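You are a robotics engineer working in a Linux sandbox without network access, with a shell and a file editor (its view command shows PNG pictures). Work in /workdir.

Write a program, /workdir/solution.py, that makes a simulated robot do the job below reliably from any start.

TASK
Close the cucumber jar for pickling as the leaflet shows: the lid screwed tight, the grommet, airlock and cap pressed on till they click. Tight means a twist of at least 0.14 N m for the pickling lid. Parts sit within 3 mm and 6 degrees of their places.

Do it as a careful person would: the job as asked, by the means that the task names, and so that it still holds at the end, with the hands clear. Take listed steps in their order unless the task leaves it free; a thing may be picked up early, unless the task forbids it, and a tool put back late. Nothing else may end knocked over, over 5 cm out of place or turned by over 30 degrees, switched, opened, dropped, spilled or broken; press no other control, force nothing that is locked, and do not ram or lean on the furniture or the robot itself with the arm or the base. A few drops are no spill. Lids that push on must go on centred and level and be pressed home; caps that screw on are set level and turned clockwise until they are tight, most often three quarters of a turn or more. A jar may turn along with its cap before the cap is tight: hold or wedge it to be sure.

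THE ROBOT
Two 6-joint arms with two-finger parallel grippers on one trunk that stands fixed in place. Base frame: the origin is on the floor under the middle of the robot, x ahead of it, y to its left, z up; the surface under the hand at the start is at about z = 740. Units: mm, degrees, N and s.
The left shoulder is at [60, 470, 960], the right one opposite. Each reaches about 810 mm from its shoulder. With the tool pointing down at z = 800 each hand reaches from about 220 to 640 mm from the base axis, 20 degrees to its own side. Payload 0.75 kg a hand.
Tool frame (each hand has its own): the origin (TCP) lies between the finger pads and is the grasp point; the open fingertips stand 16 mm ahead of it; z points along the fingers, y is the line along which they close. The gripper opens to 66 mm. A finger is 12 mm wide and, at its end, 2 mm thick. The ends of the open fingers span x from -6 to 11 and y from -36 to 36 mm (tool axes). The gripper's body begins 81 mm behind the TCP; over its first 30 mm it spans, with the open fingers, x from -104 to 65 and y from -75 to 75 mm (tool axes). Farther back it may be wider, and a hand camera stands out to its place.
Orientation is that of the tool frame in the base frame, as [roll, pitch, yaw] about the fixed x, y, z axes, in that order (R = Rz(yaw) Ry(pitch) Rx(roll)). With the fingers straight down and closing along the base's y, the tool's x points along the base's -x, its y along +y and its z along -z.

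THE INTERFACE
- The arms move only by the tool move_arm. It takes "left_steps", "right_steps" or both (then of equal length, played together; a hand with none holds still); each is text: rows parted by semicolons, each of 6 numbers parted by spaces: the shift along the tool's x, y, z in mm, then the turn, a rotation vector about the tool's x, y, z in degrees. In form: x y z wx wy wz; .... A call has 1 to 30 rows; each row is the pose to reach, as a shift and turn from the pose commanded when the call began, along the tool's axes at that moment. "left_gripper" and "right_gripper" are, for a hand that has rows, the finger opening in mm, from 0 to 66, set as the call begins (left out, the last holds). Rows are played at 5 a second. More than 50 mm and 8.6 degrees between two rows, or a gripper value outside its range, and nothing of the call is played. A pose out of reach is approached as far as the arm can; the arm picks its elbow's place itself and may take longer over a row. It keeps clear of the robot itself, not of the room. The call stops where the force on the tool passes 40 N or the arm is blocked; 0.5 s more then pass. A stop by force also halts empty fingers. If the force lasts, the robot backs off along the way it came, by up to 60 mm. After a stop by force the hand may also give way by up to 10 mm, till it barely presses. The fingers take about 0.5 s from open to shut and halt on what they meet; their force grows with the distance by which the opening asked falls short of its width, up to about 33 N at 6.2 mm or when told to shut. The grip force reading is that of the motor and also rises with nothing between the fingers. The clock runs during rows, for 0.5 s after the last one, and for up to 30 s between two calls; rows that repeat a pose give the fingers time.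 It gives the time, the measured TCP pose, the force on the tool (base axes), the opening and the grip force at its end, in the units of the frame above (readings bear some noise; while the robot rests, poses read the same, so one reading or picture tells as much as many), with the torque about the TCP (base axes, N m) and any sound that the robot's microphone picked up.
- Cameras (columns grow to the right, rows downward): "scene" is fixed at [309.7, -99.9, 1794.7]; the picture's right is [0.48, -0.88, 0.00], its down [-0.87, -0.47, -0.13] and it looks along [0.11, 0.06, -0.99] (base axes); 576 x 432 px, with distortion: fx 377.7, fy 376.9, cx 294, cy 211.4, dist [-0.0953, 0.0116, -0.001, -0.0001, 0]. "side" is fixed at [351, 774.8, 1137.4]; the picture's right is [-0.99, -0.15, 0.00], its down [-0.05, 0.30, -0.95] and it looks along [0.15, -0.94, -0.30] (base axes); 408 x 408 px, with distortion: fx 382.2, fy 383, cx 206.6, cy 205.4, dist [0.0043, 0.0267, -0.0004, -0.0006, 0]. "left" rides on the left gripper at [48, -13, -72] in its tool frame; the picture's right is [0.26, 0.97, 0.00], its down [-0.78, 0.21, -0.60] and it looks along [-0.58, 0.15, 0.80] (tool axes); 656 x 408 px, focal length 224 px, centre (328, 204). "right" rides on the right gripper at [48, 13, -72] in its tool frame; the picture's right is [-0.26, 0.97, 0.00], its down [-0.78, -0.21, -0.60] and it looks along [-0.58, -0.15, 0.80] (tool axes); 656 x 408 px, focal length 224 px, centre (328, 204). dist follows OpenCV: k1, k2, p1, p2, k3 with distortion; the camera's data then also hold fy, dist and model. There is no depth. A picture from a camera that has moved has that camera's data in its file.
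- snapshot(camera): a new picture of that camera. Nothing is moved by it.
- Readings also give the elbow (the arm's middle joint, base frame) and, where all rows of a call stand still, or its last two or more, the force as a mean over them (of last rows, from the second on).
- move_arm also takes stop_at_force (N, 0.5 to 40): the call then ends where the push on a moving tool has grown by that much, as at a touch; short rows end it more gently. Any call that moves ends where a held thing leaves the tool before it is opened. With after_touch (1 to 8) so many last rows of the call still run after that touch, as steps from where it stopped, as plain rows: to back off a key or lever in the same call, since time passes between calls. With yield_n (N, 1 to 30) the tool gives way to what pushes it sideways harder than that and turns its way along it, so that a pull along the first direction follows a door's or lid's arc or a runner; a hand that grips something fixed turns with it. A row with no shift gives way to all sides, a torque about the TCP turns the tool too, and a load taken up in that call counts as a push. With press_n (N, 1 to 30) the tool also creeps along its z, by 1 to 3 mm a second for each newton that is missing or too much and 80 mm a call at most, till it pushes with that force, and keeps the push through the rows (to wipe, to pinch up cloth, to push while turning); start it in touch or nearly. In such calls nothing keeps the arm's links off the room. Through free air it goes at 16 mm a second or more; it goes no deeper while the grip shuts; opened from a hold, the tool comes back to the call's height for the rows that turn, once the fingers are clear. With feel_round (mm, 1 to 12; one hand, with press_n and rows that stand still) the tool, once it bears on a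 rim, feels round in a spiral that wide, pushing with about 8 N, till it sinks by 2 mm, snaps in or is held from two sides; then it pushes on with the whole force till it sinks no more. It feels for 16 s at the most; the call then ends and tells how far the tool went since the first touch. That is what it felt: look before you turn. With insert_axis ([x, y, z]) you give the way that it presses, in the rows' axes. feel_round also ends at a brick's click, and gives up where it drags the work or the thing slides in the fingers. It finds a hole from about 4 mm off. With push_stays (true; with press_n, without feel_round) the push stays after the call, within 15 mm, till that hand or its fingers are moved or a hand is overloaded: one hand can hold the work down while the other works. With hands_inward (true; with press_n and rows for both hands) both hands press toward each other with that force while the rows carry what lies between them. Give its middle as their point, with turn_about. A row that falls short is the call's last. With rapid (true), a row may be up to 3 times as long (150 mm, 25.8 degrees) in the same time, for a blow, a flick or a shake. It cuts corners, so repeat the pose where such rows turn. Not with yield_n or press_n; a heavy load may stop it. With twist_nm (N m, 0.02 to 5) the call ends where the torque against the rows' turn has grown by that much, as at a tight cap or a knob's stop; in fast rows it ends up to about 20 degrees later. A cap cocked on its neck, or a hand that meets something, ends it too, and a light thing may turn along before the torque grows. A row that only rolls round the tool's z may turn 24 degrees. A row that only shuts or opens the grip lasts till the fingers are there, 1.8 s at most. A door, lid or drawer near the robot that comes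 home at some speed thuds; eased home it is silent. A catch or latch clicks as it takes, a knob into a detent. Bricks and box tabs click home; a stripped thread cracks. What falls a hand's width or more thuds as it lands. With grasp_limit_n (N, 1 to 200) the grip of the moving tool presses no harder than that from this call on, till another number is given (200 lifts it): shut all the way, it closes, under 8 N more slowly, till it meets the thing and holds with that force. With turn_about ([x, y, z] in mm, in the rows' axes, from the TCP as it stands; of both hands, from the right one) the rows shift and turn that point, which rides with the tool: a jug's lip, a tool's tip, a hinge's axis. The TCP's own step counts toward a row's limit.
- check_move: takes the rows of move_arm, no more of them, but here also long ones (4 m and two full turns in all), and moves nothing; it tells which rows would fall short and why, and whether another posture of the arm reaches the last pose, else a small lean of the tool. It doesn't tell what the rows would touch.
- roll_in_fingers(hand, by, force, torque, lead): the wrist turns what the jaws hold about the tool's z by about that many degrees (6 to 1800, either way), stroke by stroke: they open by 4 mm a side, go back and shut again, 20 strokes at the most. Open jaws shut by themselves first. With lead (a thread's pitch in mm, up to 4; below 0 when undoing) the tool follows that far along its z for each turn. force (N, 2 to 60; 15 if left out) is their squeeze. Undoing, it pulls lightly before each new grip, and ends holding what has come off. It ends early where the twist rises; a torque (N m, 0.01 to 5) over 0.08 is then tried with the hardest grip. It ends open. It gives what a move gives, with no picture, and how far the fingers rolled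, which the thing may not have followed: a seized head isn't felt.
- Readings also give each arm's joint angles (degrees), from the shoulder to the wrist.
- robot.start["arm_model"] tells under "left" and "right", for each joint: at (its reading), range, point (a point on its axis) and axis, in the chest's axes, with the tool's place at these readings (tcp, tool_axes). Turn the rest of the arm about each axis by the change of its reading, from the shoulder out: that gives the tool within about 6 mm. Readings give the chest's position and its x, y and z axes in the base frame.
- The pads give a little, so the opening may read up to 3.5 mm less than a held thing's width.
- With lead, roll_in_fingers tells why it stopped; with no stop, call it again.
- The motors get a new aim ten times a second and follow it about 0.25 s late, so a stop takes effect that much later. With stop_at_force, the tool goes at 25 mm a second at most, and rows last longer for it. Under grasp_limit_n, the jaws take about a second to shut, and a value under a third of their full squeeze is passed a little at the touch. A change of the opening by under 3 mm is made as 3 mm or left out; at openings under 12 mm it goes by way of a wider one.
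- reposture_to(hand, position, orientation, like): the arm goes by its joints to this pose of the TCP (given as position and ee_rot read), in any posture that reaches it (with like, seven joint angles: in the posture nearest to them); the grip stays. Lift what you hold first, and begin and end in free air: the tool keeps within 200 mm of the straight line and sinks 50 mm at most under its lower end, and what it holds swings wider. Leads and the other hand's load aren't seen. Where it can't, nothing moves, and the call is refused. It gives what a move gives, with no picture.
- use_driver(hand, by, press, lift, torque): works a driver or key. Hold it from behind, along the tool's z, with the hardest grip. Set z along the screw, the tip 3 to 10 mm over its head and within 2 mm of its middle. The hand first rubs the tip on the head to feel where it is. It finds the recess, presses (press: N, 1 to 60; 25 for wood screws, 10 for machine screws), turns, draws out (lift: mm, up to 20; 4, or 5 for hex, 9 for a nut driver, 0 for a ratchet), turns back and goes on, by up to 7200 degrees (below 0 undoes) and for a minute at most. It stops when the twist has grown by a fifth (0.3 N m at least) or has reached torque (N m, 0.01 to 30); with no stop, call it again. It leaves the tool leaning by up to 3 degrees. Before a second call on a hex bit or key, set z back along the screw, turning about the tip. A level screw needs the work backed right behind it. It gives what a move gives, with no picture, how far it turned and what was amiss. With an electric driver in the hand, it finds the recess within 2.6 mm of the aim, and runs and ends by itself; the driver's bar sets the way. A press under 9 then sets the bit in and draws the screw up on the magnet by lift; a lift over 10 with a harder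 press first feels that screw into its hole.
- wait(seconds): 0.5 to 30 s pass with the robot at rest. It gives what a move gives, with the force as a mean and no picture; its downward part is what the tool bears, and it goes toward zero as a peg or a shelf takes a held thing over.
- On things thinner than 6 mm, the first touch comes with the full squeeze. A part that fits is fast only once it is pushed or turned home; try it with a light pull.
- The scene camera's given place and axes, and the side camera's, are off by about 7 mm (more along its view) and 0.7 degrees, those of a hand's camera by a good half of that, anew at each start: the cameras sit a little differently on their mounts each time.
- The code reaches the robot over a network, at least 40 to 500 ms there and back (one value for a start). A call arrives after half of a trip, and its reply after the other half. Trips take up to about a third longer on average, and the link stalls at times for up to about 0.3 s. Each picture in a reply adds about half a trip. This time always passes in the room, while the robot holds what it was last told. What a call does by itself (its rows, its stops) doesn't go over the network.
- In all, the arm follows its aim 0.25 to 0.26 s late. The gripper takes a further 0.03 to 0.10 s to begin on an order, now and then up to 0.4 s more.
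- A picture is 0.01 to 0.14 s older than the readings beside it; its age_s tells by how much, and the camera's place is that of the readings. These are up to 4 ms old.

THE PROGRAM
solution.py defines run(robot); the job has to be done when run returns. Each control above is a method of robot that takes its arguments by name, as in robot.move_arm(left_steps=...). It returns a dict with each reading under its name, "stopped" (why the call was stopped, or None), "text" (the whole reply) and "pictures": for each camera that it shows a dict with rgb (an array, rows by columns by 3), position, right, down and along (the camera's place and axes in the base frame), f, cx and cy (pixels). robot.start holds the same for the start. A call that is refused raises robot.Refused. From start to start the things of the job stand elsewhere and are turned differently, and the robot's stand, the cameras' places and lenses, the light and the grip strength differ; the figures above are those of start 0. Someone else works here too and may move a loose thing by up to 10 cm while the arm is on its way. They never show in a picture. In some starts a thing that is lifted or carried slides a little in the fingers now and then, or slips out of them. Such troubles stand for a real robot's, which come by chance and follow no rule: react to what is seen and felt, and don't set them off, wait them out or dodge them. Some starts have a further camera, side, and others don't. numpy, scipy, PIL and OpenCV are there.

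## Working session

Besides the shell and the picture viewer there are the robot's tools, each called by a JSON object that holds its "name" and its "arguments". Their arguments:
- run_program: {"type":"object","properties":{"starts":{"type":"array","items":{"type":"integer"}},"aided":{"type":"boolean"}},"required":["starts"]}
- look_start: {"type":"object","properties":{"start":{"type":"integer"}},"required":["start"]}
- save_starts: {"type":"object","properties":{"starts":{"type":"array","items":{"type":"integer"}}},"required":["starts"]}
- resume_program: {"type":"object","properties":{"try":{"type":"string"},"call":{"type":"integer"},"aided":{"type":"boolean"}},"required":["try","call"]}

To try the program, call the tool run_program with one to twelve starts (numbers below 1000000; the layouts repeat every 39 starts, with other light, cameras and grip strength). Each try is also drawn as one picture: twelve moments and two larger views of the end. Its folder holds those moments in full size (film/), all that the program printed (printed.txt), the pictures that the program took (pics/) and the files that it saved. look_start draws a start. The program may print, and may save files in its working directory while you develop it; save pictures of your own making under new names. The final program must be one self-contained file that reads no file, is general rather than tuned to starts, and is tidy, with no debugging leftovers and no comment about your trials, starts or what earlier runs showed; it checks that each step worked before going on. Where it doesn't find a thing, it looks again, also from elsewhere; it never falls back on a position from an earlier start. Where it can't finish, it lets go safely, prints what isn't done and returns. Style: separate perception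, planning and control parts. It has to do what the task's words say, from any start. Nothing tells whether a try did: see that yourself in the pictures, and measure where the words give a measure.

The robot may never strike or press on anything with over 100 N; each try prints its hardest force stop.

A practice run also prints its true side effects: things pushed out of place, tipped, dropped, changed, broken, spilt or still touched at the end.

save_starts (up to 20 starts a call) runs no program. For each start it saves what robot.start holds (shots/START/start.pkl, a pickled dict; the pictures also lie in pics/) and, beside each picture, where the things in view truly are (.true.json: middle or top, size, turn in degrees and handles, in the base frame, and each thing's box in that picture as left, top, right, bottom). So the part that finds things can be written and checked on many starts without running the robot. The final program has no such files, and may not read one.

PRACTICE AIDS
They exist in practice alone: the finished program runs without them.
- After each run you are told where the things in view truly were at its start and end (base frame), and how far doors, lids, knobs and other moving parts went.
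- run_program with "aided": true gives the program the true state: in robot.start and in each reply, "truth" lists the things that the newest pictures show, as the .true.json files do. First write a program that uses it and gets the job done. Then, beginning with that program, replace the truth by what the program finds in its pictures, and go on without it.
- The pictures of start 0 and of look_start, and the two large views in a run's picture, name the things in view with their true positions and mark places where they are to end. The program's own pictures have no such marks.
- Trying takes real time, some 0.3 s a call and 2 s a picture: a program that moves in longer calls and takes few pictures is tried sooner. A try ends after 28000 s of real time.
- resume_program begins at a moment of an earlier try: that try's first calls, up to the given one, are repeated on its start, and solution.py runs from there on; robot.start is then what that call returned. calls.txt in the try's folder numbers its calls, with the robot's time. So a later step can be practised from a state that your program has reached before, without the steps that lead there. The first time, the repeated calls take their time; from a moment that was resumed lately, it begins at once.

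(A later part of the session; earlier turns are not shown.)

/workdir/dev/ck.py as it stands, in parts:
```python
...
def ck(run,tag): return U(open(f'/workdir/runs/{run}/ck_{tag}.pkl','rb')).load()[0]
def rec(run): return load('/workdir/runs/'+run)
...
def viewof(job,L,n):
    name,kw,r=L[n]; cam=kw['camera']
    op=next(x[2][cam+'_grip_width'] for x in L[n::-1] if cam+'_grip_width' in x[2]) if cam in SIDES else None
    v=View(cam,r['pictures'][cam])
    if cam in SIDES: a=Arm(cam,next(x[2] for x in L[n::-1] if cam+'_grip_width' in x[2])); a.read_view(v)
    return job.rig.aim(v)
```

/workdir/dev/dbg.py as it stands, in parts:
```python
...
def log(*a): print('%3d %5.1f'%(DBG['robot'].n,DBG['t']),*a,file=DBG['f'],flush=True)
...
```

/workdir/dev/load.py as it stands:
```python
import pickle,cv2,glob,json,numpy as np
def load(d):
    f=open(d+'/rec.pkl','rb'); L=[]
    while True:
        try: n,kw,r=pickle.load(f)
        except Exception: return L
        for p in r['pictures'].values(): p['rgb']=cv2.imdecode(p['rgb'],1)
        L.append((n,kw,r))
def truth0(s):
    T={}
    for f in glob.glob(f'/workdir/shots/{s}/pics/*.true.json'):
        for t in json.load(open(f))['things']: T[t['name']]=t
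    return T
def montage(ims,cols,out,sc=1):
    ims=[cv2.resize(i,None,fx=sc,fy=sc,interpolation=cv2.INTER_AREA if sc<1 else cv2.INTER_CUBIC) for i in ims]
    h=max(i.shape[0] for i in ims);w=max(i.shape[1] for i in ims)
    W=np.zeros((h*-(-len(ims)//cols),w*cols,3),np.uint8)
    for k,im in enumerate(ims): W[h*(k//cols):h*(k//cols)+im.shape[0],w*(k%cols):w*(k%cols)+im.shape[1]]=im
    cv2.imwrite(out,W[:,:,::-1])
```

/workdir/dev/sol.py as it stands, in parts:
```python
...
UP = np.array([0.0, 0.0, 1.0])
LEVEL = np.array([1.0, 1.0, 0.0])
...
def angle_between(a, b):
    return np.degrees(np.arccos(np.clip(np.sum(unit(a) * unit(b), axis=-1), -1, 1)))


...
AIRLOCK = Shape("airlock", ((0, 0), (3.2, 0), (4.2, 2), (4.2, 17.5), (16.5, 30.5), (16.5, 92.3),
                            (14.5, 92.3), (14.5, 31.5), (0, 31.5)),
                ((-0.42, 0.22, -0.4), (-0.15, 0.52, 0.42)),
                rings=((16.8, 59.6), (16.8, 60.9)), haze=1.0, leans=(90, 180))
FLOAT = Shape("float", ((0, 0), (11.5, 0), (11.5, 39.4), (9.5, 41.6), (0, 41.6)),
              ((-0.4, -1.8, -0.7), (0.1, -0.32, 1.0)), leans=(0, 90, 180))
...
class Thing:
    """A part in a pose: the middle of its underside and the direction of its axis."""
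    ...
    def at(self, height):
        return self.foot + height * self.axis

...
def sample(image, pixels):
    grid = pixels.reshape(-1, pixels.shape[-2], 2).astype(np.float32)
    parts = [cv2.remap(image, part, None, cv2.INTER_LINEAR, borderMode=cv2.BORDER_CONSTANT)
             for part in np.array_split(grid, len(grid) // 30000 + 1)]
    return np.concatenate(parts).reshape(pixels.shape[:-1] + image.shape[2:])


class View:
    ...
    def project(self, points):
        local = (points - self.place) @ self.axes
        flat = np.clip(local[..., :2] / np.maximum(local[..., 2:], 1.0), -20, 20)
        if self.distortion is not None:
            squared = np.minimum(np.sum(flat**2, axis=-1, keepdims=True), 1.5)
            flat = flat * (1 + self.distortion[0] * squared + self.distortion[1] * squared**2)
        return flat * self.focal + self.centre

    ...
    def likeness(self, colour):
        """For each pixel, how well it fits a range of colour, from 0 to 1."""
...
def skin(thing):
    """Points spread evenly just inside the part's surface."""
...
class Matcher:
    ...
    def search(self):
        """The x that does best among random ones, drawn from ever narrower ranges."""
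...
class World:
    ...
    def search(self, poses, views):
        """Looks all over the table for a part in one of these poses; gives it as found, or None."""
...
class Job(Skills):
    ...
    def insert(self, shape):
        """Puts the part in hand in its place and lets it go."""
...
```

```bash
cd /workdir; cp -r dev/src dev/src_ctx10; cat dev/ed.py dev/build.py; cat dev/t_fits.py dev/t_hold.py dev/t_end.py dev/replay.py; du -sh runs fits; df -h /workdir | tail -1; ls runs | tr '\n' ' '
```

```text
def sub(path,old,new):
    path=path if '/' in path else {'G':'dev/src/10_geometry.py','T':'dev/src/15_parts.py','P':'dev/src/20_perception.py','W':'dev/src/25_world.py','L':'dev/src/30_planning.py','C':'dev/src/40_control.py','S':'dev/src/45_skills.py','J':'dev/src/50_job.py'}[path]
    s=open(path).read(); assert s.count(old)==1,(path,s.count(old),old[:70]); open(path,'w').write(s.replace(old,new))
"""build.py [extra.py ...]: concatenates dev/src/*.py (+ dev extras) into solution.py; always writes dev/sol.py (clean)."""
import sys,glob
src='\n\n'.join(open(f).read().rstrip('\n')+'\n' for f in sorted(glob.glob('dev/src/*.py')))
open('dev/sol.py','w').write(src)
if sys.argv[1:]!=['lib']:
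    for e in sys.argv[1:]: src+='\n\n'+open('dev/'+e).read()
    open('solution.py','w').write(src); compile(src,'solution.py','exec')
print(len(src.splitlines()),'lines')
"""Re-evaluates the dumped fits (dev/replay.py) with the current fitter -> /tmp/fits_<run>.pkl"""
import sys; sys.path.insert(0,'/workdir/dev')
from ck import *
import time
TH=lambda t:Thing(globals()[t[0].upper()],t[1],t[2])
def cases(run,keep=lambda c:True):
    L=rec(run); V={}
    for c in pickle.load(open(f'/workdir/fits/{run}.pkl','rb')):
        if not keep(c): continue
        if c['n'] not in V: V={c['n']:View(c['camera'],L[c['n']][2]['pictures'][c['camera']])}
        v=V[c['n']]; v.place,v.axes,v.focal,v.wood=c['place'],c['axes'],c['focal'],c['wood']
        v.free=np.unpackbits(c['free'])[:v.image.shape[0]*v.image.shape[1]].reshape(v.image.shape[:2]).astype(np.float32)
        yield c,v,TH(c['guess']),[TH(t) for t in c['cover']]
def draw(v,things,sc=3,size=(200,136)):
    uv=v.project(things[0].middle); x,y=int(np.clip(uv[0]-size[0]/2,0,v.image.shape[1]-size[0])),int(np.clip(uv[1]-size[1]/2,0,v.image.shape[0]-size[1]))
    im=cv2.resize(np.clip(v.image[y:y+size[1],x:x+size[0]],0,255).astype(np.uint8),None,fx=sc,fy=sc,interpolation=cv2.INTER_CUBIC)
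    for t,col in zip(things,((255,0,255),(0,255,255),(255,0,0))):
        for p in (v.project(outline(t,v.place,3*v.pixel_size(t.middle))[0])-[x,y]+.5)*sc: cv2.circle(im,tuple(int(a) for a in p),1,col,-1)
    return im
if __name__=='__main__':
  for run in sys.argv[1:]:
    out=[]; t0=time.time()
    for c,v,g,cov in cases(run,lambda c:c['n']>18):
        f=fit_outline(v,g,c['spread'],cov); o=TH(c['old'][0])
        out.append(dict(run=run,n=c['n'],name=g.shape.name,by=c['by'],pix=v.pixel_size(g.middle),old=c['old'][1:],new=(f.support,f.visible,f.colour),d_old=o.foot-g.foot,d_new=f.thing.foot-g.foot,a_old=angle_between(o.axis,g.axis),a_new=angle_between(f.thing.axis,g.axis),ray=unit(g.middle-v.place),sur=f.surprise))
    pickle.dump(out,open(f'/tmp/fits_{run}.pkl','wb')); print(run,len(out),'%.0f s'%(time.time()-t0))
"""t_hold.py run..: the true middle of the held part in the tool frame, at each picture while it is held."""
import sys; sys.path.insert(0,'/workdir/dev')
from ck import *
NAME={'jar':'cucumber jar','press':'pickle press','weight':'pickling weight','lid':'pickling lid','grommet':'grommet','airlock':'airlock','float':'airlock float','cap':'airlock cap','block':'airlock block'}
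def tr(r,name): return next((t for t in r.get('truth') or [] if t['name']==NAME[name]),None)
def gauge(job,r):
    A=[];B=[]
    for sh,t in job.world.things.items():
        x=tr(r,sh.name)
        if x and sh not in (BLOCK,) and np.linalg.norm(t.middle-x['centre'])<15: A.append(x['centre'][:2]);B.append(t.middle[:2])
    A=np.array(A);B=np.array(B); a=A-A.mean(0); b=B-B.mean(0); th=np.arctan2(np.sum(a[:,0]*b[:,1]-a[:,1]*b[:,0]),np.sum(a*b))
    R=about(2,np.degrees(th)); t=np.r_[B.mean(0),0]-R@np.r_[A.mean(0),0]
    return lambda p:R@np.array(p)+t
if __name__=='__main__':
  for run in sys.argv[1:]:
    L=rec(run); lines=[l.split() for l in open(f'/workdir/runs/{run}/log.txt') if l.split() and l.split()[0].isdigit()]
    part=None; out=None; print(run)
    for w in lines:
        n=int(w[0])
        if w[2]=='CHECKPOINT': part=w[3]; job=ck(run,part); g=gauge(job,L[n][2]) if part in('press','weight') else g
        if w[2]=='PICK': side=w[4]
        if w[2]=='HELD':
            if out: print(out)
            e0=None; out='  %-7s'%part; holding=True; last=-1
        if out and holding and n!=last and (w[2] in('HELD','fit') or w[2]=='mv' and 'stopped' in ' '.join(w)):
            last=n; r=next(x[2] for x in L[n::-1] if side+'_position' in x[2]); t=tr(r,part)
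            tcp,ax=job.rig.tool(side,qof(r,side))
            if t:
                e=(g(t['centre'])-tcp)@ax
                if e0 is None: e0=e
                if np.linalg.norm(e-e0)<25: out+=' %d:(%.0f,%.0f t%s)'%(n,*(e-e0)[[0,2]],t['tilt'])
        if w[2]=='SLID' and out: out+=' SLID'+''.join(' '.join(w[3:]).replace('[ ','['))
        if w[2] in('LEAVE','SET_DOWN') or w[2]=='TROUBLE' and 'slipped' in w: holding=False
    print(out)
"""t_end.py run..: true end positions relative to the jar (aided runs)."""
import sys; sys.path.insert(0,'/workdir/dev')
from load import *
for run in sys.argv[1:]:
    L=load('/workdir/runs/'+run); T={}
    for x in L:
        for t in x[2].get('truth') or []: T[t['name']]=t
    j=np.array(T['cucumber jar']['centre'])
    print(run,'jar',j[:2],*['%s (%.0f,%.0f) %.0f t%s |'%(k.split()[-1][:5],*(np.array(t['centre'])-j)[:2],t['centre'][2],t.get('tilt')) for k,t in T.items() if k.split()[-1] in('press','weight','lid','grommet','airlock','float','cap')])
"""replay.py SOLFILE run... : replays recordings through the same code, dumps all fit_outline calls."""
import sys,os,pickle,types,numpy as np
sys.path.insert(0,'/workdir/dev')
from load import load
os.makedirs('/workdir/fits',exist_ok=True)
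for run in sys.argv[2:]:
    m=types.ModuleType('solr'); sys.modules['solr']=m
    exec(compile(open(sys.argv[1]).read(),'sol.py','exec'),m.__dict__)
    L=load('/workdir/runs/'+run)
    class R:
        class Refused(Exception): pass
        start=L[0][2]; n=0
        def __getattr__(s,name):
            def call(**kw):
                R.n+=1
                if R.n>=len(L) or L[R.n][0]!=name: raise SystemError('diverged %d'%R.n)
                return L[R.n][2]
            return call
    out=[]; f0=m.fit_outline
    T=lambda t:(t.shape.name,t.foot,t.axis)
    pic=m.Body.picture
    def picture(b,c):
        v=pic(b,c); v.n=R.n; return v
    m.Body.picture=picture
    def fit(view,guess,spread,cover=()):
        f=f0(view,guess,spread,cover)
        names=[sys._getframe(k).f_code.co_name for k in (1,2,3)]
        out.append(dict(n=view.n,camera=view.camera,opening=view.opening,place=view.place,axes=view.axes,focal=view.focal,wood=view.wood,free=np.packbits(view.free>0.5),guess=T(guess),spread=spread,cover=[T(c) for c in cover],by=names,old=(T(f.thing),f.support,f.visible,f.colour)))
        return f
    m.fit_outline=fit
    try: m.run(R())
    except SystemError as e: print(e)
    print(run,R.n,len(L),len(out)); pickle.dump(out,open(f'/workdir/fits/{run}.pkl','wb'))
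3.2G	runs
150M	fits
/dev/vda        252G  6.0G   76G   8% /
003_start0 004_start0 005_start0 006_start0 006_start10 006_start37 007_start0 008_start0 009_start0 009_start11 010_start0 011_start1 011_start12 011_start16 011_start2 011_start21 011_start3 011_start5 011_start7 012_start16 013_start16 014_start16 015_start16 016_start1 016_start2 017_start16 018_start16 019_start12 019_start2 019_start4 019_start9 020_start0 020_start1 020_start2 020_start3 020_start4 020_start5 020_start6 020_start7 021_start10 021_start11 021_start12 021_start13 021_start14 021_start15 021_start8 021_start9 022_start9 023_start9 024_start9 025_start16 025_start17 025_start18 025_start19 025_start20 025_start21 025_start24 025_start26 026_start15 026_start16 026_start17 026_start18 026_start19 026_start20 026_start21 026_start22 026_start23 026_start24 026_start25 026_start26 
```

```bash
cd /workdir; cat dev/mock.py dev/ck.py dev/tr.py dev/pm.py
```

```text
"""Offline smoke test: crude kinematic robot, perception replaced by truth. python3 dev/mock.py 0 1 2 [-v]"""
import sys,os,pickle,traceback,time,io
sys.path.insert(0,'dev'); from load import *
G={'__name__':'solution'}; exec(compile(open('solution.py').read(),'solution.py','exec'),G); globals().update({k:v for k,v in G.items() if not k.startswith('__')})
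NM={'cucumber jar':JAR,'pickle press':PRESS,'pickling weight':WEIGHT,'pickling lid':LID,'grommet':GROMMET,'airlock':AIRLOCK,'airlock float':FLOAT,'airlock cap':CAP,'airlock block':BLOCK}
SEATZ={PRESS:862,WEIGHT:865.5,LID:899,GROMMET:920,AIRLOCK:918,FLOAT:950,CAP:1001}
class Mock:
    class Refused(Exception): pass
    def __init__(s,n):
        s.start=pickle.load(open(f'shots/{n}/start.pkl','rb')); T=truth0(n); s.t=0; s.calls=0; s.pics=0; s.things={}; s.rnd=np.random.default_rng(n)
        for k,sh in NM.items():
            if k in T:
                t=T[k]; ax=about(2,t['yaw']+90)[:,0] if t.get('tilt',0)>45 else UP
                s.things[sh]=resting(sh,t['centre'],ax)
        L=T.get('pickling leaflet'); aw=about(2,L['yaw']+90)[:,0] if L else None
        s.leaflet=Leaflet(np.r_[L['centre'][:2],740]-aw*75,aw,210.) if L else None
        s.q={};s.P={};s.R={};s.g={};s.held={};s.F={};s.tq={};s.turn=0;s.clicked=set();s.hit=set()
        for side in SIDES:
            q=np.delete(s.start[side+'_joint angles'],2); s.q[side]=q; s.P[side],s.R[side]=arm_chain(side,q+gravity_lead(q))[2:]; s.g[side]=66.; s.held[side]=None; s.F[side]=np.zeros(3); s.tq[side]=np.zeros(3)
    def on(s,t): return np.linalg.norm(t.foot[:2]-s.things[JAR].foot[:2])<20 and t.shape is not JAR
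    def move_arm(s,**k):
        s.calls+=1; stop=None; text=''; n=0
        for side in SIDES:
            if side+'_steps' not in k: continue
            rows=np.array([r.split() for r in k[side+'_steps'].split(';')],float); n=len(rows); assert n<=30 and np.isfinite(rows).all(),'rows'
            d=np.vstack([np.zeros(6),rows]); Rs=turn(d[:,3:]); rel=rotvec_of(np.swapaxes(Rs[:-1],1,2)@Rs[1:])
            if np.linalg.norm(np.diff(d[:,:3],axis=0),axis=1).max()>50 or np.linalg.norm(rel,axis=1).max()>8.6: raise s.Refused('row too long %s %s'%(np.linalg.norm(np.diff(d[:,:3],axis=0),axis=1).max(),np.linalg.norm(rel,axis=1).max()))
            tcp,ax=arm_chain(side,s.q[side])[2:]
            if side+'_gripper' in k:
                g=k[side+'_gripper']; assert 0<=g<=66; h=s.held[side]
                if h and g>s.g[side]+1:
                    t=s.things[h.shape]; s.held[side]=None
                    if s.on(t): s.things[h.shape]=Thing(h.shape,np.r_[(t if h.shape in (PRESS,WEIGHT,FLOAT) else s.things[JAR]).foot[:2],s.seat(h.shape)])
                    else: s.things[h.shape]=resting(h.shape,t.middle,UP if t.axis[2]>.9 else t.axis)
                if not s.held[side]:
                    was=s.g[side]; s.g[side]=g
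                    for sh,t in s.things.items():
                        if sh in GRIPS and g<2*GRIPS[sh][0].radius-3<was and np.linalg.norm(t.at(GRIPS[sh][0].height)-tcp-ax@[2.5,0,12])<(9.5 if sh is not AIRLOCK else 22) and not (s.held[side] and sh is PRESS):
                            s.held[side]=t.seen_from(tcp,ax); s.g[side]=2*GRIPS[sh][0].radius-1
            P0,R0=s.P[side],s.R[side]
            for row in rows:
                s.P[side],s.R[side]=P0+R0@row[:3],R0@turn(row[3:]); c=arm_joints(side,s.P[side],s.R[side]); assert np.isfinite(c).all(),'out of reach'
                c=c-gravity_lead(s.q[side]*.3+c*.7)+s.rnd.normal(size=6)*[.05,.05,.1,.12,.12,.1]; q0=s.q[side]; q=np.clip(q0,c-JOINT_FRICTION,c+JOINT_FRICTION)
                tcp,ax=arm_chain(side,q)[2:]; h=s.held[side]; depth=0; top=None
                if h:
                    t=h.carried(tcp,ax); depth=s.seat(h.shape)-t.foot[2] if s.on(t) else 740-t.hull()[...,2].min(); top=h.shape
                elif s.g[side]<30:
                    tip=tcp+ax@[3,0,18]; st=[t for t in s.things.values() if s.on(t) and np.linalg.norm(tip[:2]-t.foot[:2])<35 and s.g[side]<2*GRIPS[t.shape][0].radius-3]
                    if st: t=max(st,key=lambda t:t.at(t.shape.height)[2]); depth=t.at(t.shape.height)[2]-tip[2]; top=t.shape
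                s.F[side]=np.zeros(3); s.tq[side]=np.zeros(3)
                if depth>0:
                    s.F[side]=UP*min(depth*(2 if depth<8 else 1),38); q=arm_joints(side,tcp+depth*UP,ax) if depth<4 else (q0 if top is not LID else arm_joints(side,tcp+depth*UP,ax))
                    if top in (GROMMET,AIRLOCK,CAP) and s.F[side][2]>16 and top not in s.clicked and (top is AIRLOCK or not h): s.clicked.add(top); text='sound: click'
                s.q[side]=q
                if h:
                    s.things[h.shape]=t=h.carried(*arm_chain(side,q)[2:])
                    if h.shape is LID and s.on(t) and t.foot[2]<902:
                        s.turn=min(s.turn-rotvec_of(arm_chain(side,q)[3]@arm_chain(side,q0)[3].T)[2],440)
                        if s.turn==440:
                            s.tq[side]=UP*.32
                            if 'twist_nm' in k: stop='torque'; s.P[side],s.R[side]=arm_chain(side,q+gravity_lead(q))[2:]; break
                pl=s.planner
                others=[t for t in s.things.values() if not (h and t.shape is h.shape)]
                gap=pl.clearance(side,q[None],s.g[side],None,(),others)[0]
                if gap<-4.5: s.hit.add((s.calls,round(gap)))
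        s.t+=.2*n+.8
        return s.reply(stop,text)
    def seat(s,sh): return SEATZ[sh]-(max(s.turn,0)/55 if sh is LID else 1.5*(sh in s.clicked))
    def reply(s,stop=None,text=''):
        r=dict(stopped=stop,text=text,time_s=s.t,pictures={})
        if text: r['heard']='snap'
        for side in SIDES:
            tcp,ax=arm_chain(side,s.q[side])[2:]
            r.update({side+'_position':tcp,side+'_ee_rot':Rotation.from_matrix(ax).as_euler('xyz',degrees=True),side+'_grip_width':s.g[side],side+'_grip_force':20.*bool(s.held[side]),side+'_ft_force':s.F[side],side+'_torque':s.tq[side]})
        return r
    def snapshot(s,camera):
        s.pics+=1; s.t+=.6; p=dict(s.start['pictures'][camera])
        if camera in SIDES:
            tcp,ax=arm_chain(camera,s.q[camera])[2:]; pl,A=hand_camera(camera); A=ax@A; p.update(position=tcp+ax@pl,right=A[:,0],down=A[:,1],along=A[:,2])
        return dict(pictures={camera:p},truth=[])
M=[None]
def calibrate(w,views):
    for c in w.rig.values: w.rig.wood[c]=np.zeros(3,np.float32)
    for v in views: w.rig.aim(v)
    w.things.update(M[0].things); w.leaflet=M[0].leaflet; M[0].planner=Planner(w); return True
def fit(view,guess,spread,cover=()):
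    t=M[0].things[guess.shape]; vis=np.mean(sample(view.free_of(cover),view.project(outline(t,view.place,5)[0])[None]))
    if vis<.4 and view.camera in SIDES: M[0].hit.add((M[0].calls,guess.shape.name,round(vis,2)))
    return Fit(t,.9*(np.linalg.norm(t.middle-guess.middle)<15),.9,100,.9,0.,np.eye(3))
def search(w,poses,views): return M[0].things.get(poses[0].shape)
G["stem_contrast"]=lambda *a:0; World.calibrate=calibrate; World.sight=lambda *a,**k:None; World.adjust=lambda *a,**k:None; World.search=search; G['fit_outline']=fit; G['find_leaflet']=lambda *a:M[0].leaflet
if '_fit' in G: G['checkpoint']=lambda *a:None
cv2.imwrite=lambda *a:None; time.sleep=lambda t:None
if __name__=='__main__':
  a=[x for x in sys.argv[1:] if x!='-v']
  for n in (range(39) if a==['all'] else map(int,a)):
    os.chdir('/workdir'); m=M[0]=Mock(n); m.planner=Planner(World()); os.makedirs('/tmp/mock/%d'%n,exist_ok=True); os.chdir('/tmp/mock/%d'%n); t0=time.time(); msg='ok'
    try: G['run'](m)
    except Exception as e: msg=repr(e)+' '+' < '.join('%s:%d'%(f.name,f.lineno) for f in traceback.extract_tb(e.__traceback__)[::-1][:7] if f.name!='g')
    print(n,msg,'sim %.0f calls %d pics %d cpu %.0f'%(m.t,m.calls,m.pics,time.time()-t0),'on',sum(m.on(t) for t in m.things.values()),'clicks',len(m.clicked),'turn %.0f'%m.turn,sorted(m.hit,key=lambda h:h[0])[:8],flush=True)
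"""Offline: load a checkpoint of a run and its recording."""
import sys,os,pickle,numpy as np
sys.path.insert(0,'/workdir/dev')
from load import *
import builtins
G={'__name__':'solx'}
import types
mod=types.ModuleType('solx'); sys.modules['solx']=mod
exec(compile(open('/workdir/dev/sol.py').read(),'sol.py','exec'),mod.__dict__)
globals().update({k:v for k,v in mod.__dict__.items() if not k.startswith('__')})
builtins._G=mod.__dict__
np.set_printoptions(precision=2,suppress=True,linewidth=170)
class U(pickle.Unpickler):
    def persistent_load(s,n): return None if n=='ROBOT' else mod.__dict__[n.upper()]
def ck(run,tag): return U(open(f'/workdir/runs/{run}/ck_{tag}.pkl','rb')).load()[0]
def rec(run): return load('/workdir/runs/'+run)
def qof(r,side):
    return arm_joints(side,np.array(r[side+'_position'],float),Rotation.from_euler('xyz',r[side+'_ee_rot'],degrees=True).as_matrix())
def viewof(job,L,n):
    name,kw,r=L[n]; cam=kw['camera']
    op=next(x[2][cam+'_grip_width'] for x in L[n::-1] if cam+'_grip_width' in x[2]) if cam in SIDES else None
    v=View(cam,r['pictures'][cam])
    if cam in SIDES: a=Arm(cam,next(x[2] for x in L[n::-1] if cam+'_grip_width' in x[2])); a.read_view(v)
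    return job.rig.aim(v)
"""tr.py run from to [name..]: log lines between two call numbers, with the truth."""
import sys; sys.path.insert(0,'/workdir/dev')
from load import *
run,a,b=sys.argv[1],int(sys.argv[2]),int(sys.argv[3]); names=sys.argv[4:]
L=load('/workdir/runs/'+run); done=set(); last={}
for line in open(f'/workdir/runs/{run}/log.txt'):
    try: n=int(line.split()[0])
    except Exception: continue
    if a<=n<=b:
        w=line.split(); o=' '.join(w[:1]+w[2:])[:150].replace('[ ','[')
        if n not in done and n<len(L):
            done.add(n)
            for t in L[n][2].get('truth') or []:
                s='%s t%s'%(np.array(t['centre'],int),t.get('tilt'))
                if any(t['name'].endswith(x) for x in names) and last.get(t['name'])!=s: o+='  T %s %s'%(t['name'].split()[-1][:3],s); last[t['name']]=s
        if w[2]=='off': print('   ',' '.join(w[2:]),end='\n')
        else: print(o)
"""pm.py run:n[:x,y,w,h] ... -> /tmp/m.png (montage of overlays)"""
import sys,cv2,numpy as np
ims=[]
for a in sys.argv[1:]:
    p=a.split(':'); im=cv2.imread(f'/workdir/runs/{p[0]}/p{int(p[1]):03d}.png')
    if len(p)>2:
        if p[2]=='z':
            m=(im[...,1]==0)&(im[...,2]==255); ys,xs=np.nonzero(m); cx,cy=(int(np.median(xs)),int(np.median(ys))) if len(xs) else (328,204)
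            x,y,w,h=np.clip(cx-109,0,656-218),np.clip(cy-68,0,408-136),218,136
        else: x,y,w,h=map(int,p[2].split(','))
        im=cv2.resize(im[y:y+h,x:x+w],(656,408),interpolation=cv2.INTER_CUBIC)
    cv2.putText(im,a,(60,14),0,.5,(255,255,0),1); ims.append(im)
c=2 if len(ims)<=6 else 3
while len(ims)%c: ims.append(ims[0]*0)
cv2.imwrite('/tmp/m.png',np.vstack([np.hstack(ims[i:i+c]) for i in range(0,len(ims),c)]))
```

```bash
cd /workdir; python3 dev/pm.py 026_start25:339:z 026_start25:345:z 026_start25:339 026_start18:$(grep "fit p.* float" runs/026_start18/log.txt | tail -1 | awk '{print substr($4,2)}'):z; for r in 020_start1 020_start2 020_start4 020_start7 021_start8 021_start9 021_start10 021_start11 021_start12 021_start13 021_start14 026_start18 026_start25; do echo -n "$r "; grep "fit p.* float" runs/$r/log.txt | tail -1 | cut -c1-110; done
```

```text
020_start1 274 338.2     fit p274 float 0.94/1.00/1.00 d [-1.  -0.4  1.7] 2.3 deg foot [ 400.4 -170.7  951.7] 
020_start2 313 415.6     fit p313 float 0.78/1.00/0.37 d [ 2.2  0.5 -0.1] 0.2 deg foot [511.4 -76.7 949.9] 
020_start4 292 405.7     fit p292 float 0.83/1.00/0.84 d [0.6 1.9 0.7] 2.5 deg foot [351.7 -94.2 950.7] 
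020_start7 305 421.2     fit p305 float 0.91/0.67/0.36 d [-0.1 -0.3 -1.1] 0.7 deg foot [495.9 -51.1 948.9] 
021_start8 312 426.8     fit p312 float 0.84/1.00/0.69 d [1.2 0.3 0.6] 3.1 deg foot [ 419.4 -146.   950.6] 
021_start9 300 438.8     fit p300 float 0.96/1.00/0.98 d [-1.1 -0.5  1.6] 2.1 deg foot [ 339.5 -135.7  951.6] 
021_start10 427 554.5     fit p427 float 0.84/0.50/0.34 d [-0.8 -1.8  1.7] 3.5 deg foot [569.3 -79.3 951.7] 
021_start11 401 520.0     fit p401 float 0.95/1.00/0.98 d [ 2.6  0.7 -0.5] 3.5 deg foot [404.6 120.2 949.5] 
021_start12 295 389.8     fit p295 float 0.65/1.00/0.57 d [1.  0.6 1. ] 2.3 deg foot [390.4 -44.5 951. ] 
021_start13 286 386.1     fit p286 float 0.66/1.00/0.55 d [ 2.  -0.2  1.1] 1.7 deg foot [ 533.6 -179.   951.1] 
021_start14 299 405.8     fit p299 float 0.70/0.72/0.55 d [-2.3 -2.3  0.8] 2.6 deg foot [341.   13.5 951. ] 
026_start18 278 525.0     fit p278 float 0.95/1.00/1.00 d [ 1.2 -0.5 -0.5] 3.1 deg foot [ 340.  -130.1  949.5] 
026_start25 453 822.9     fit p453 float 0.40/1.00/0.15 d [-0.9  0.9  2.3] 2.2 deg foot [ 536.7   56.3 1010.3] BAD
```

View /tmp/m.png

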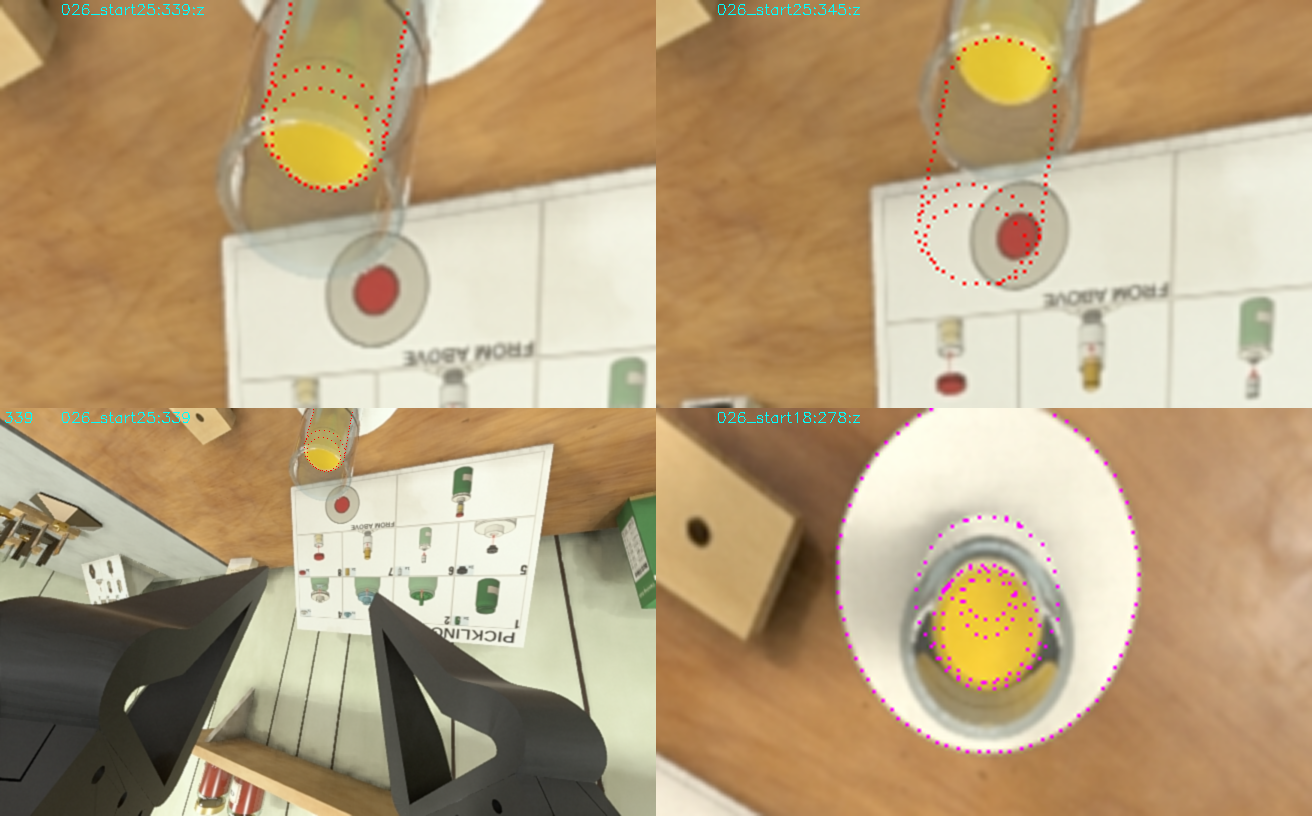

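```bash
cd /workdir; cat > dev/t_veil.py <<'E'
import sys; sys.path.insert(0,'/workdir/dev')
from ck import *
import re
for run,n in (('020_start2',313),('020_start4',292),('020_start7',305),('021_start8',312),('021_start10',427),('021_start12',295),('021_start13',286),('021_start14',299),('026_start25',339),('026_start25',345)):
    L=rec(run); job=ck(run,'float')
    line=[l for l in open(f'runs/{run}/log.txt') if 'fit p%d float'%(339 if n==345 else n) in l][-1]
    foot=np.array(re.search(r'foot \[(.*?)\]',line).group(1).split(),float)
    v=viewof(job,L,n); t=Thing(FLOAT,foot); px=v.project(skin(t))[None]
    tones=sample((v.tones()-v.wood).astype(np.float32),px)[0]; free=sample(v.free,px)[0]>.9
    like=sample(v.likeness(FLOAT.colour),px)[0]
    m=free&(like<.5)
    a=Thing(AIRLOCK,foot*LEVEL+916*UP); 
    print(run,n,'slant %.0f'%angle_between(v.place-t.at(41),UP),m.sum(),free.sum(),np.percentile(tones[m],[10,50,90],axis=0).T.round(2).tolist() if m.any() else '')
E
python3 dev/t_veil.py
```

```text
020_start2 313 slant 27 25 40 [[-0.28, -0.16, -0.13], [-0.19, 0.01, 0.29], [0.04, 0.16, 0.43]]
020_start4 292 slant 13 5 40 [[-0.21, -0.17, -0.16], [-0.23, -0.14, 0.04], [0.24, 0.41, 0.43]]
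020_start7 305 slant 31 20 30 [[-0.2, -0.15, -0.13], [-0.2, -0.09, 0.03], [-0.05, 0.01, 0.27]]
021_start8 312 slant 13 5 40 [[-0.24, -0.22, -0.2], [-0.02, 0.09, 0.15], [0.37, 0.51, 0.53]]
021_start10 427 slant 34 16 23 [[-0.2, -0.17, -0.13], [-0.13, -0.0, 0.21], [-0.2, -0.07, 0.26]]
021_start12 295 slant 19 15 40 [[-0.31, -0.3, -0.22], [0.0, 0.34, 0.35], [0.12, 0.38, 0.43]]
021_start13 286 slant 23 17 40 [[-0.28, -0.21, -0.17], [0.02, 0.17, 0.32], [0.07, 0.25, 0.39]]
021_start14 299 slant 21 14 31 [[-0.3, -0.26, -0.2], [-0.07, 0.29, 0.36], [0.16, 0.38, 0.44]]
026_start25 339 slant 38 26 33 [[-0.21, -0.16, -0.14], [-0.13, -0.05, 0.09], [-0.14, -0.03, 0.09]]
026_start25 345 slant 33 21 27 [[-0.21, -0.16, -0.15], [-0.11, -0.06, 0.08], [-0.06, -0.03, 0.06]]
```

```bash
cd /workdir; python3 dev/t_hold.py 021_start{8,9,10,11,12,13,14} 026_start{18,21,25} 2>&1 | grep -E "start|SLID" | cut -c1-260
```

```text
021_start8
021_start9
  grommet 170:(0,0 t0) 172:(0,-1 t2) 174:(0,-1 t2) 177:(0,-0 t2) 182:(1,-4 t0) 187:(1,-3 t4) 190:(1,-3 t0) 193:(0,-4 t0) SLID[-1.9 0.2 -3. ] 1.8 deg 202:(1,-4 t0)
021_start10
  lid     160:(0,0 t0) 162:(-0,-1 t1) SLID[2.4 -0.1 0. ] 2.2 deg 164:(-0,-1 t2) 167:(0,-0 t2) 177:(0,-1 t0)
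  grommet 288:(0,0 t0) 290:(-2,-1 t0) SLID[-3.2 -0.3 4.2] 5.7 deg 295:(0,0 t25)
  grommet 312:(0,0 t0) 314:(-1,-1 t1) 316:(-0,-3 t2) 319:(-1,-2 t0) SLID[-2.3 -0. 1.6] 5.1 deg 324:(-0,-3 t1)
021_start11
  lid     98:(0,0 t0) 100:(-0,-0 t0) 102:(-0,-1 t1) 105:(0,-0 t0) 112:(-0,0 t0) SLID[-2. -0.1 1.2] 2.1 deg
  grommet 160:(0,0 t0) 162:(-0,0 t1) SLID[-2.2 -0.3 4.2] 2.0 deg 164:(-1,1 t3) 167:(-1,2 t3) 170:(-8,-0 t14) 175:(-7,-2 t46) 178:(-8,0 t12) SLID[-4.5 -0.2 -5.2] 10.7 deg 181:(-7,-0 t1) 196:(-7,1 t2) 198:(-8,1 t2) 205:(-8,1 t4) 207:(-7,1 t4) 216:(-8,1 t2) 218:(
  float   380:(0,0 t1) 382:(-1,0 t1) 384:(-0,1 t1) 387:(-0,1 t1) SLID[-2.9 0.2 0.3] 3.6 deg 396:(-0,0 t3)
021_start12
  grommet 200:(0,0 t0) 202:(0,-1 t1) SLID[-2.9 0. 3. ] 4.0 deg 204:(-0,-1 t10) 207:(0,-0 t2) 213:(-1,-1 t1)
  cap     301:(0,0 t0) 303:(0,1 t1) 305:(0,1 t1) SLID[-0.9 0. 3.1] 1.1 deg 308:(0,2 t1) 314:(-0,1 t4) 316:(0,1 t4) 325:(0,1 t0)
021_start13
  weight  93:(0,0 t0) 95:(-0,0 t1) 97:(0,3 t1) SLID[0.4 0.2 4.1] 0.6 deg 100:(1,3 t1) 110:(0,4 t1)
  grommet 186:(0,0 t0) 188:(0,0 t1) SLID[-3.6 -0.2 4.1] 9.1 deg 190:(-1,0 t9) 193:(-0,1 t9) 198:(1,-3 t23) SLID[3.6 0.1 -4.6] 14.6 deg
021_start14
  grommet 170:(0,0 t0) 172:(-0,-1 t1) SLID[-3. 0.1 2.9] 4.6 deg 174:(0,-1 t9) 177:(0,-1 t4) 187:(0,-1 t2)
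026_start18
  grommet 191:(0,0 t0) 195:(-0,1 t0) 198:(0,1 t1) SLID[0.1 0.5 0.4] 0.6 deg
  airlock 224:(0,0 t90) 226:(-1,0 t90) 228:(-1,-1 t27) 231:(-0,-1 t1) SLID[0.6 0.1 -0.2] 0.5 deg 240:(-0,-1 t1)
026_start21
  grommet 169:(0,0 t0) 173:(0,3 t2) 176:(1,2 t2) SLID[-5.3 0.1 5.1] 6.4 deg
  airlock 222:(0,0 t90) 224:(0,-0 t90) 226:(-0,2 t27) 229:(0,1 t3) SLID[1.4 1.8 0.3] 1.8 deg 233:(1,0 t3) SLID[4.3 -0.3 -5.7] 5.9 deg 235:(1,-0 t4) SLID[0.1 -0.1 -0.1] 0.1 deg 246:(3,1 t3)
  float   262:(0,0 t0) 264:(-0,-0 t1) 266:(0,2 t11) 269:(1,2 t2) SLID[-0.7 0.3 2.7] 2.0 deg 274:(2,0 t7) 276:(-2,4 t5) SLID[-3.5 -0.2 3.6] 6.5 deg 284:(0,-2 t17) 286:(0,-1 t16) SLID[4.7 0.5 -6.8] 10.0 deg 298:(1,-1 t6) 300:(0,-1 t6) 306:(-0,-2 t5) 308:(0,-2 t6
  float   350:(0,0 t180) 352:(-0,-0 t178) 354:(1,-0 t166) SLID[0. 0.2 2.8] 2.7 deg 357:(1,-1 t177) 363:(1,-1 t170) 366:(0,-0 t177) 372:(1,-1 t170) 375:(1,-0 t178) 381:(-0,-0 t168) SLID[-1.1 -0. 2. ] 1.6 deg 384:(-1,0 t179) 390:(-1,0 t165) 393:(-1,1 t178)
026_start25
  airlock 263:(0,0 t90) 265:(0,1 t90) 267:(2,1 t15) 270:(1,1 t0) SLID[0.2 0.3 -0.9] 1.6 deg 281:(1,1 t0)
```

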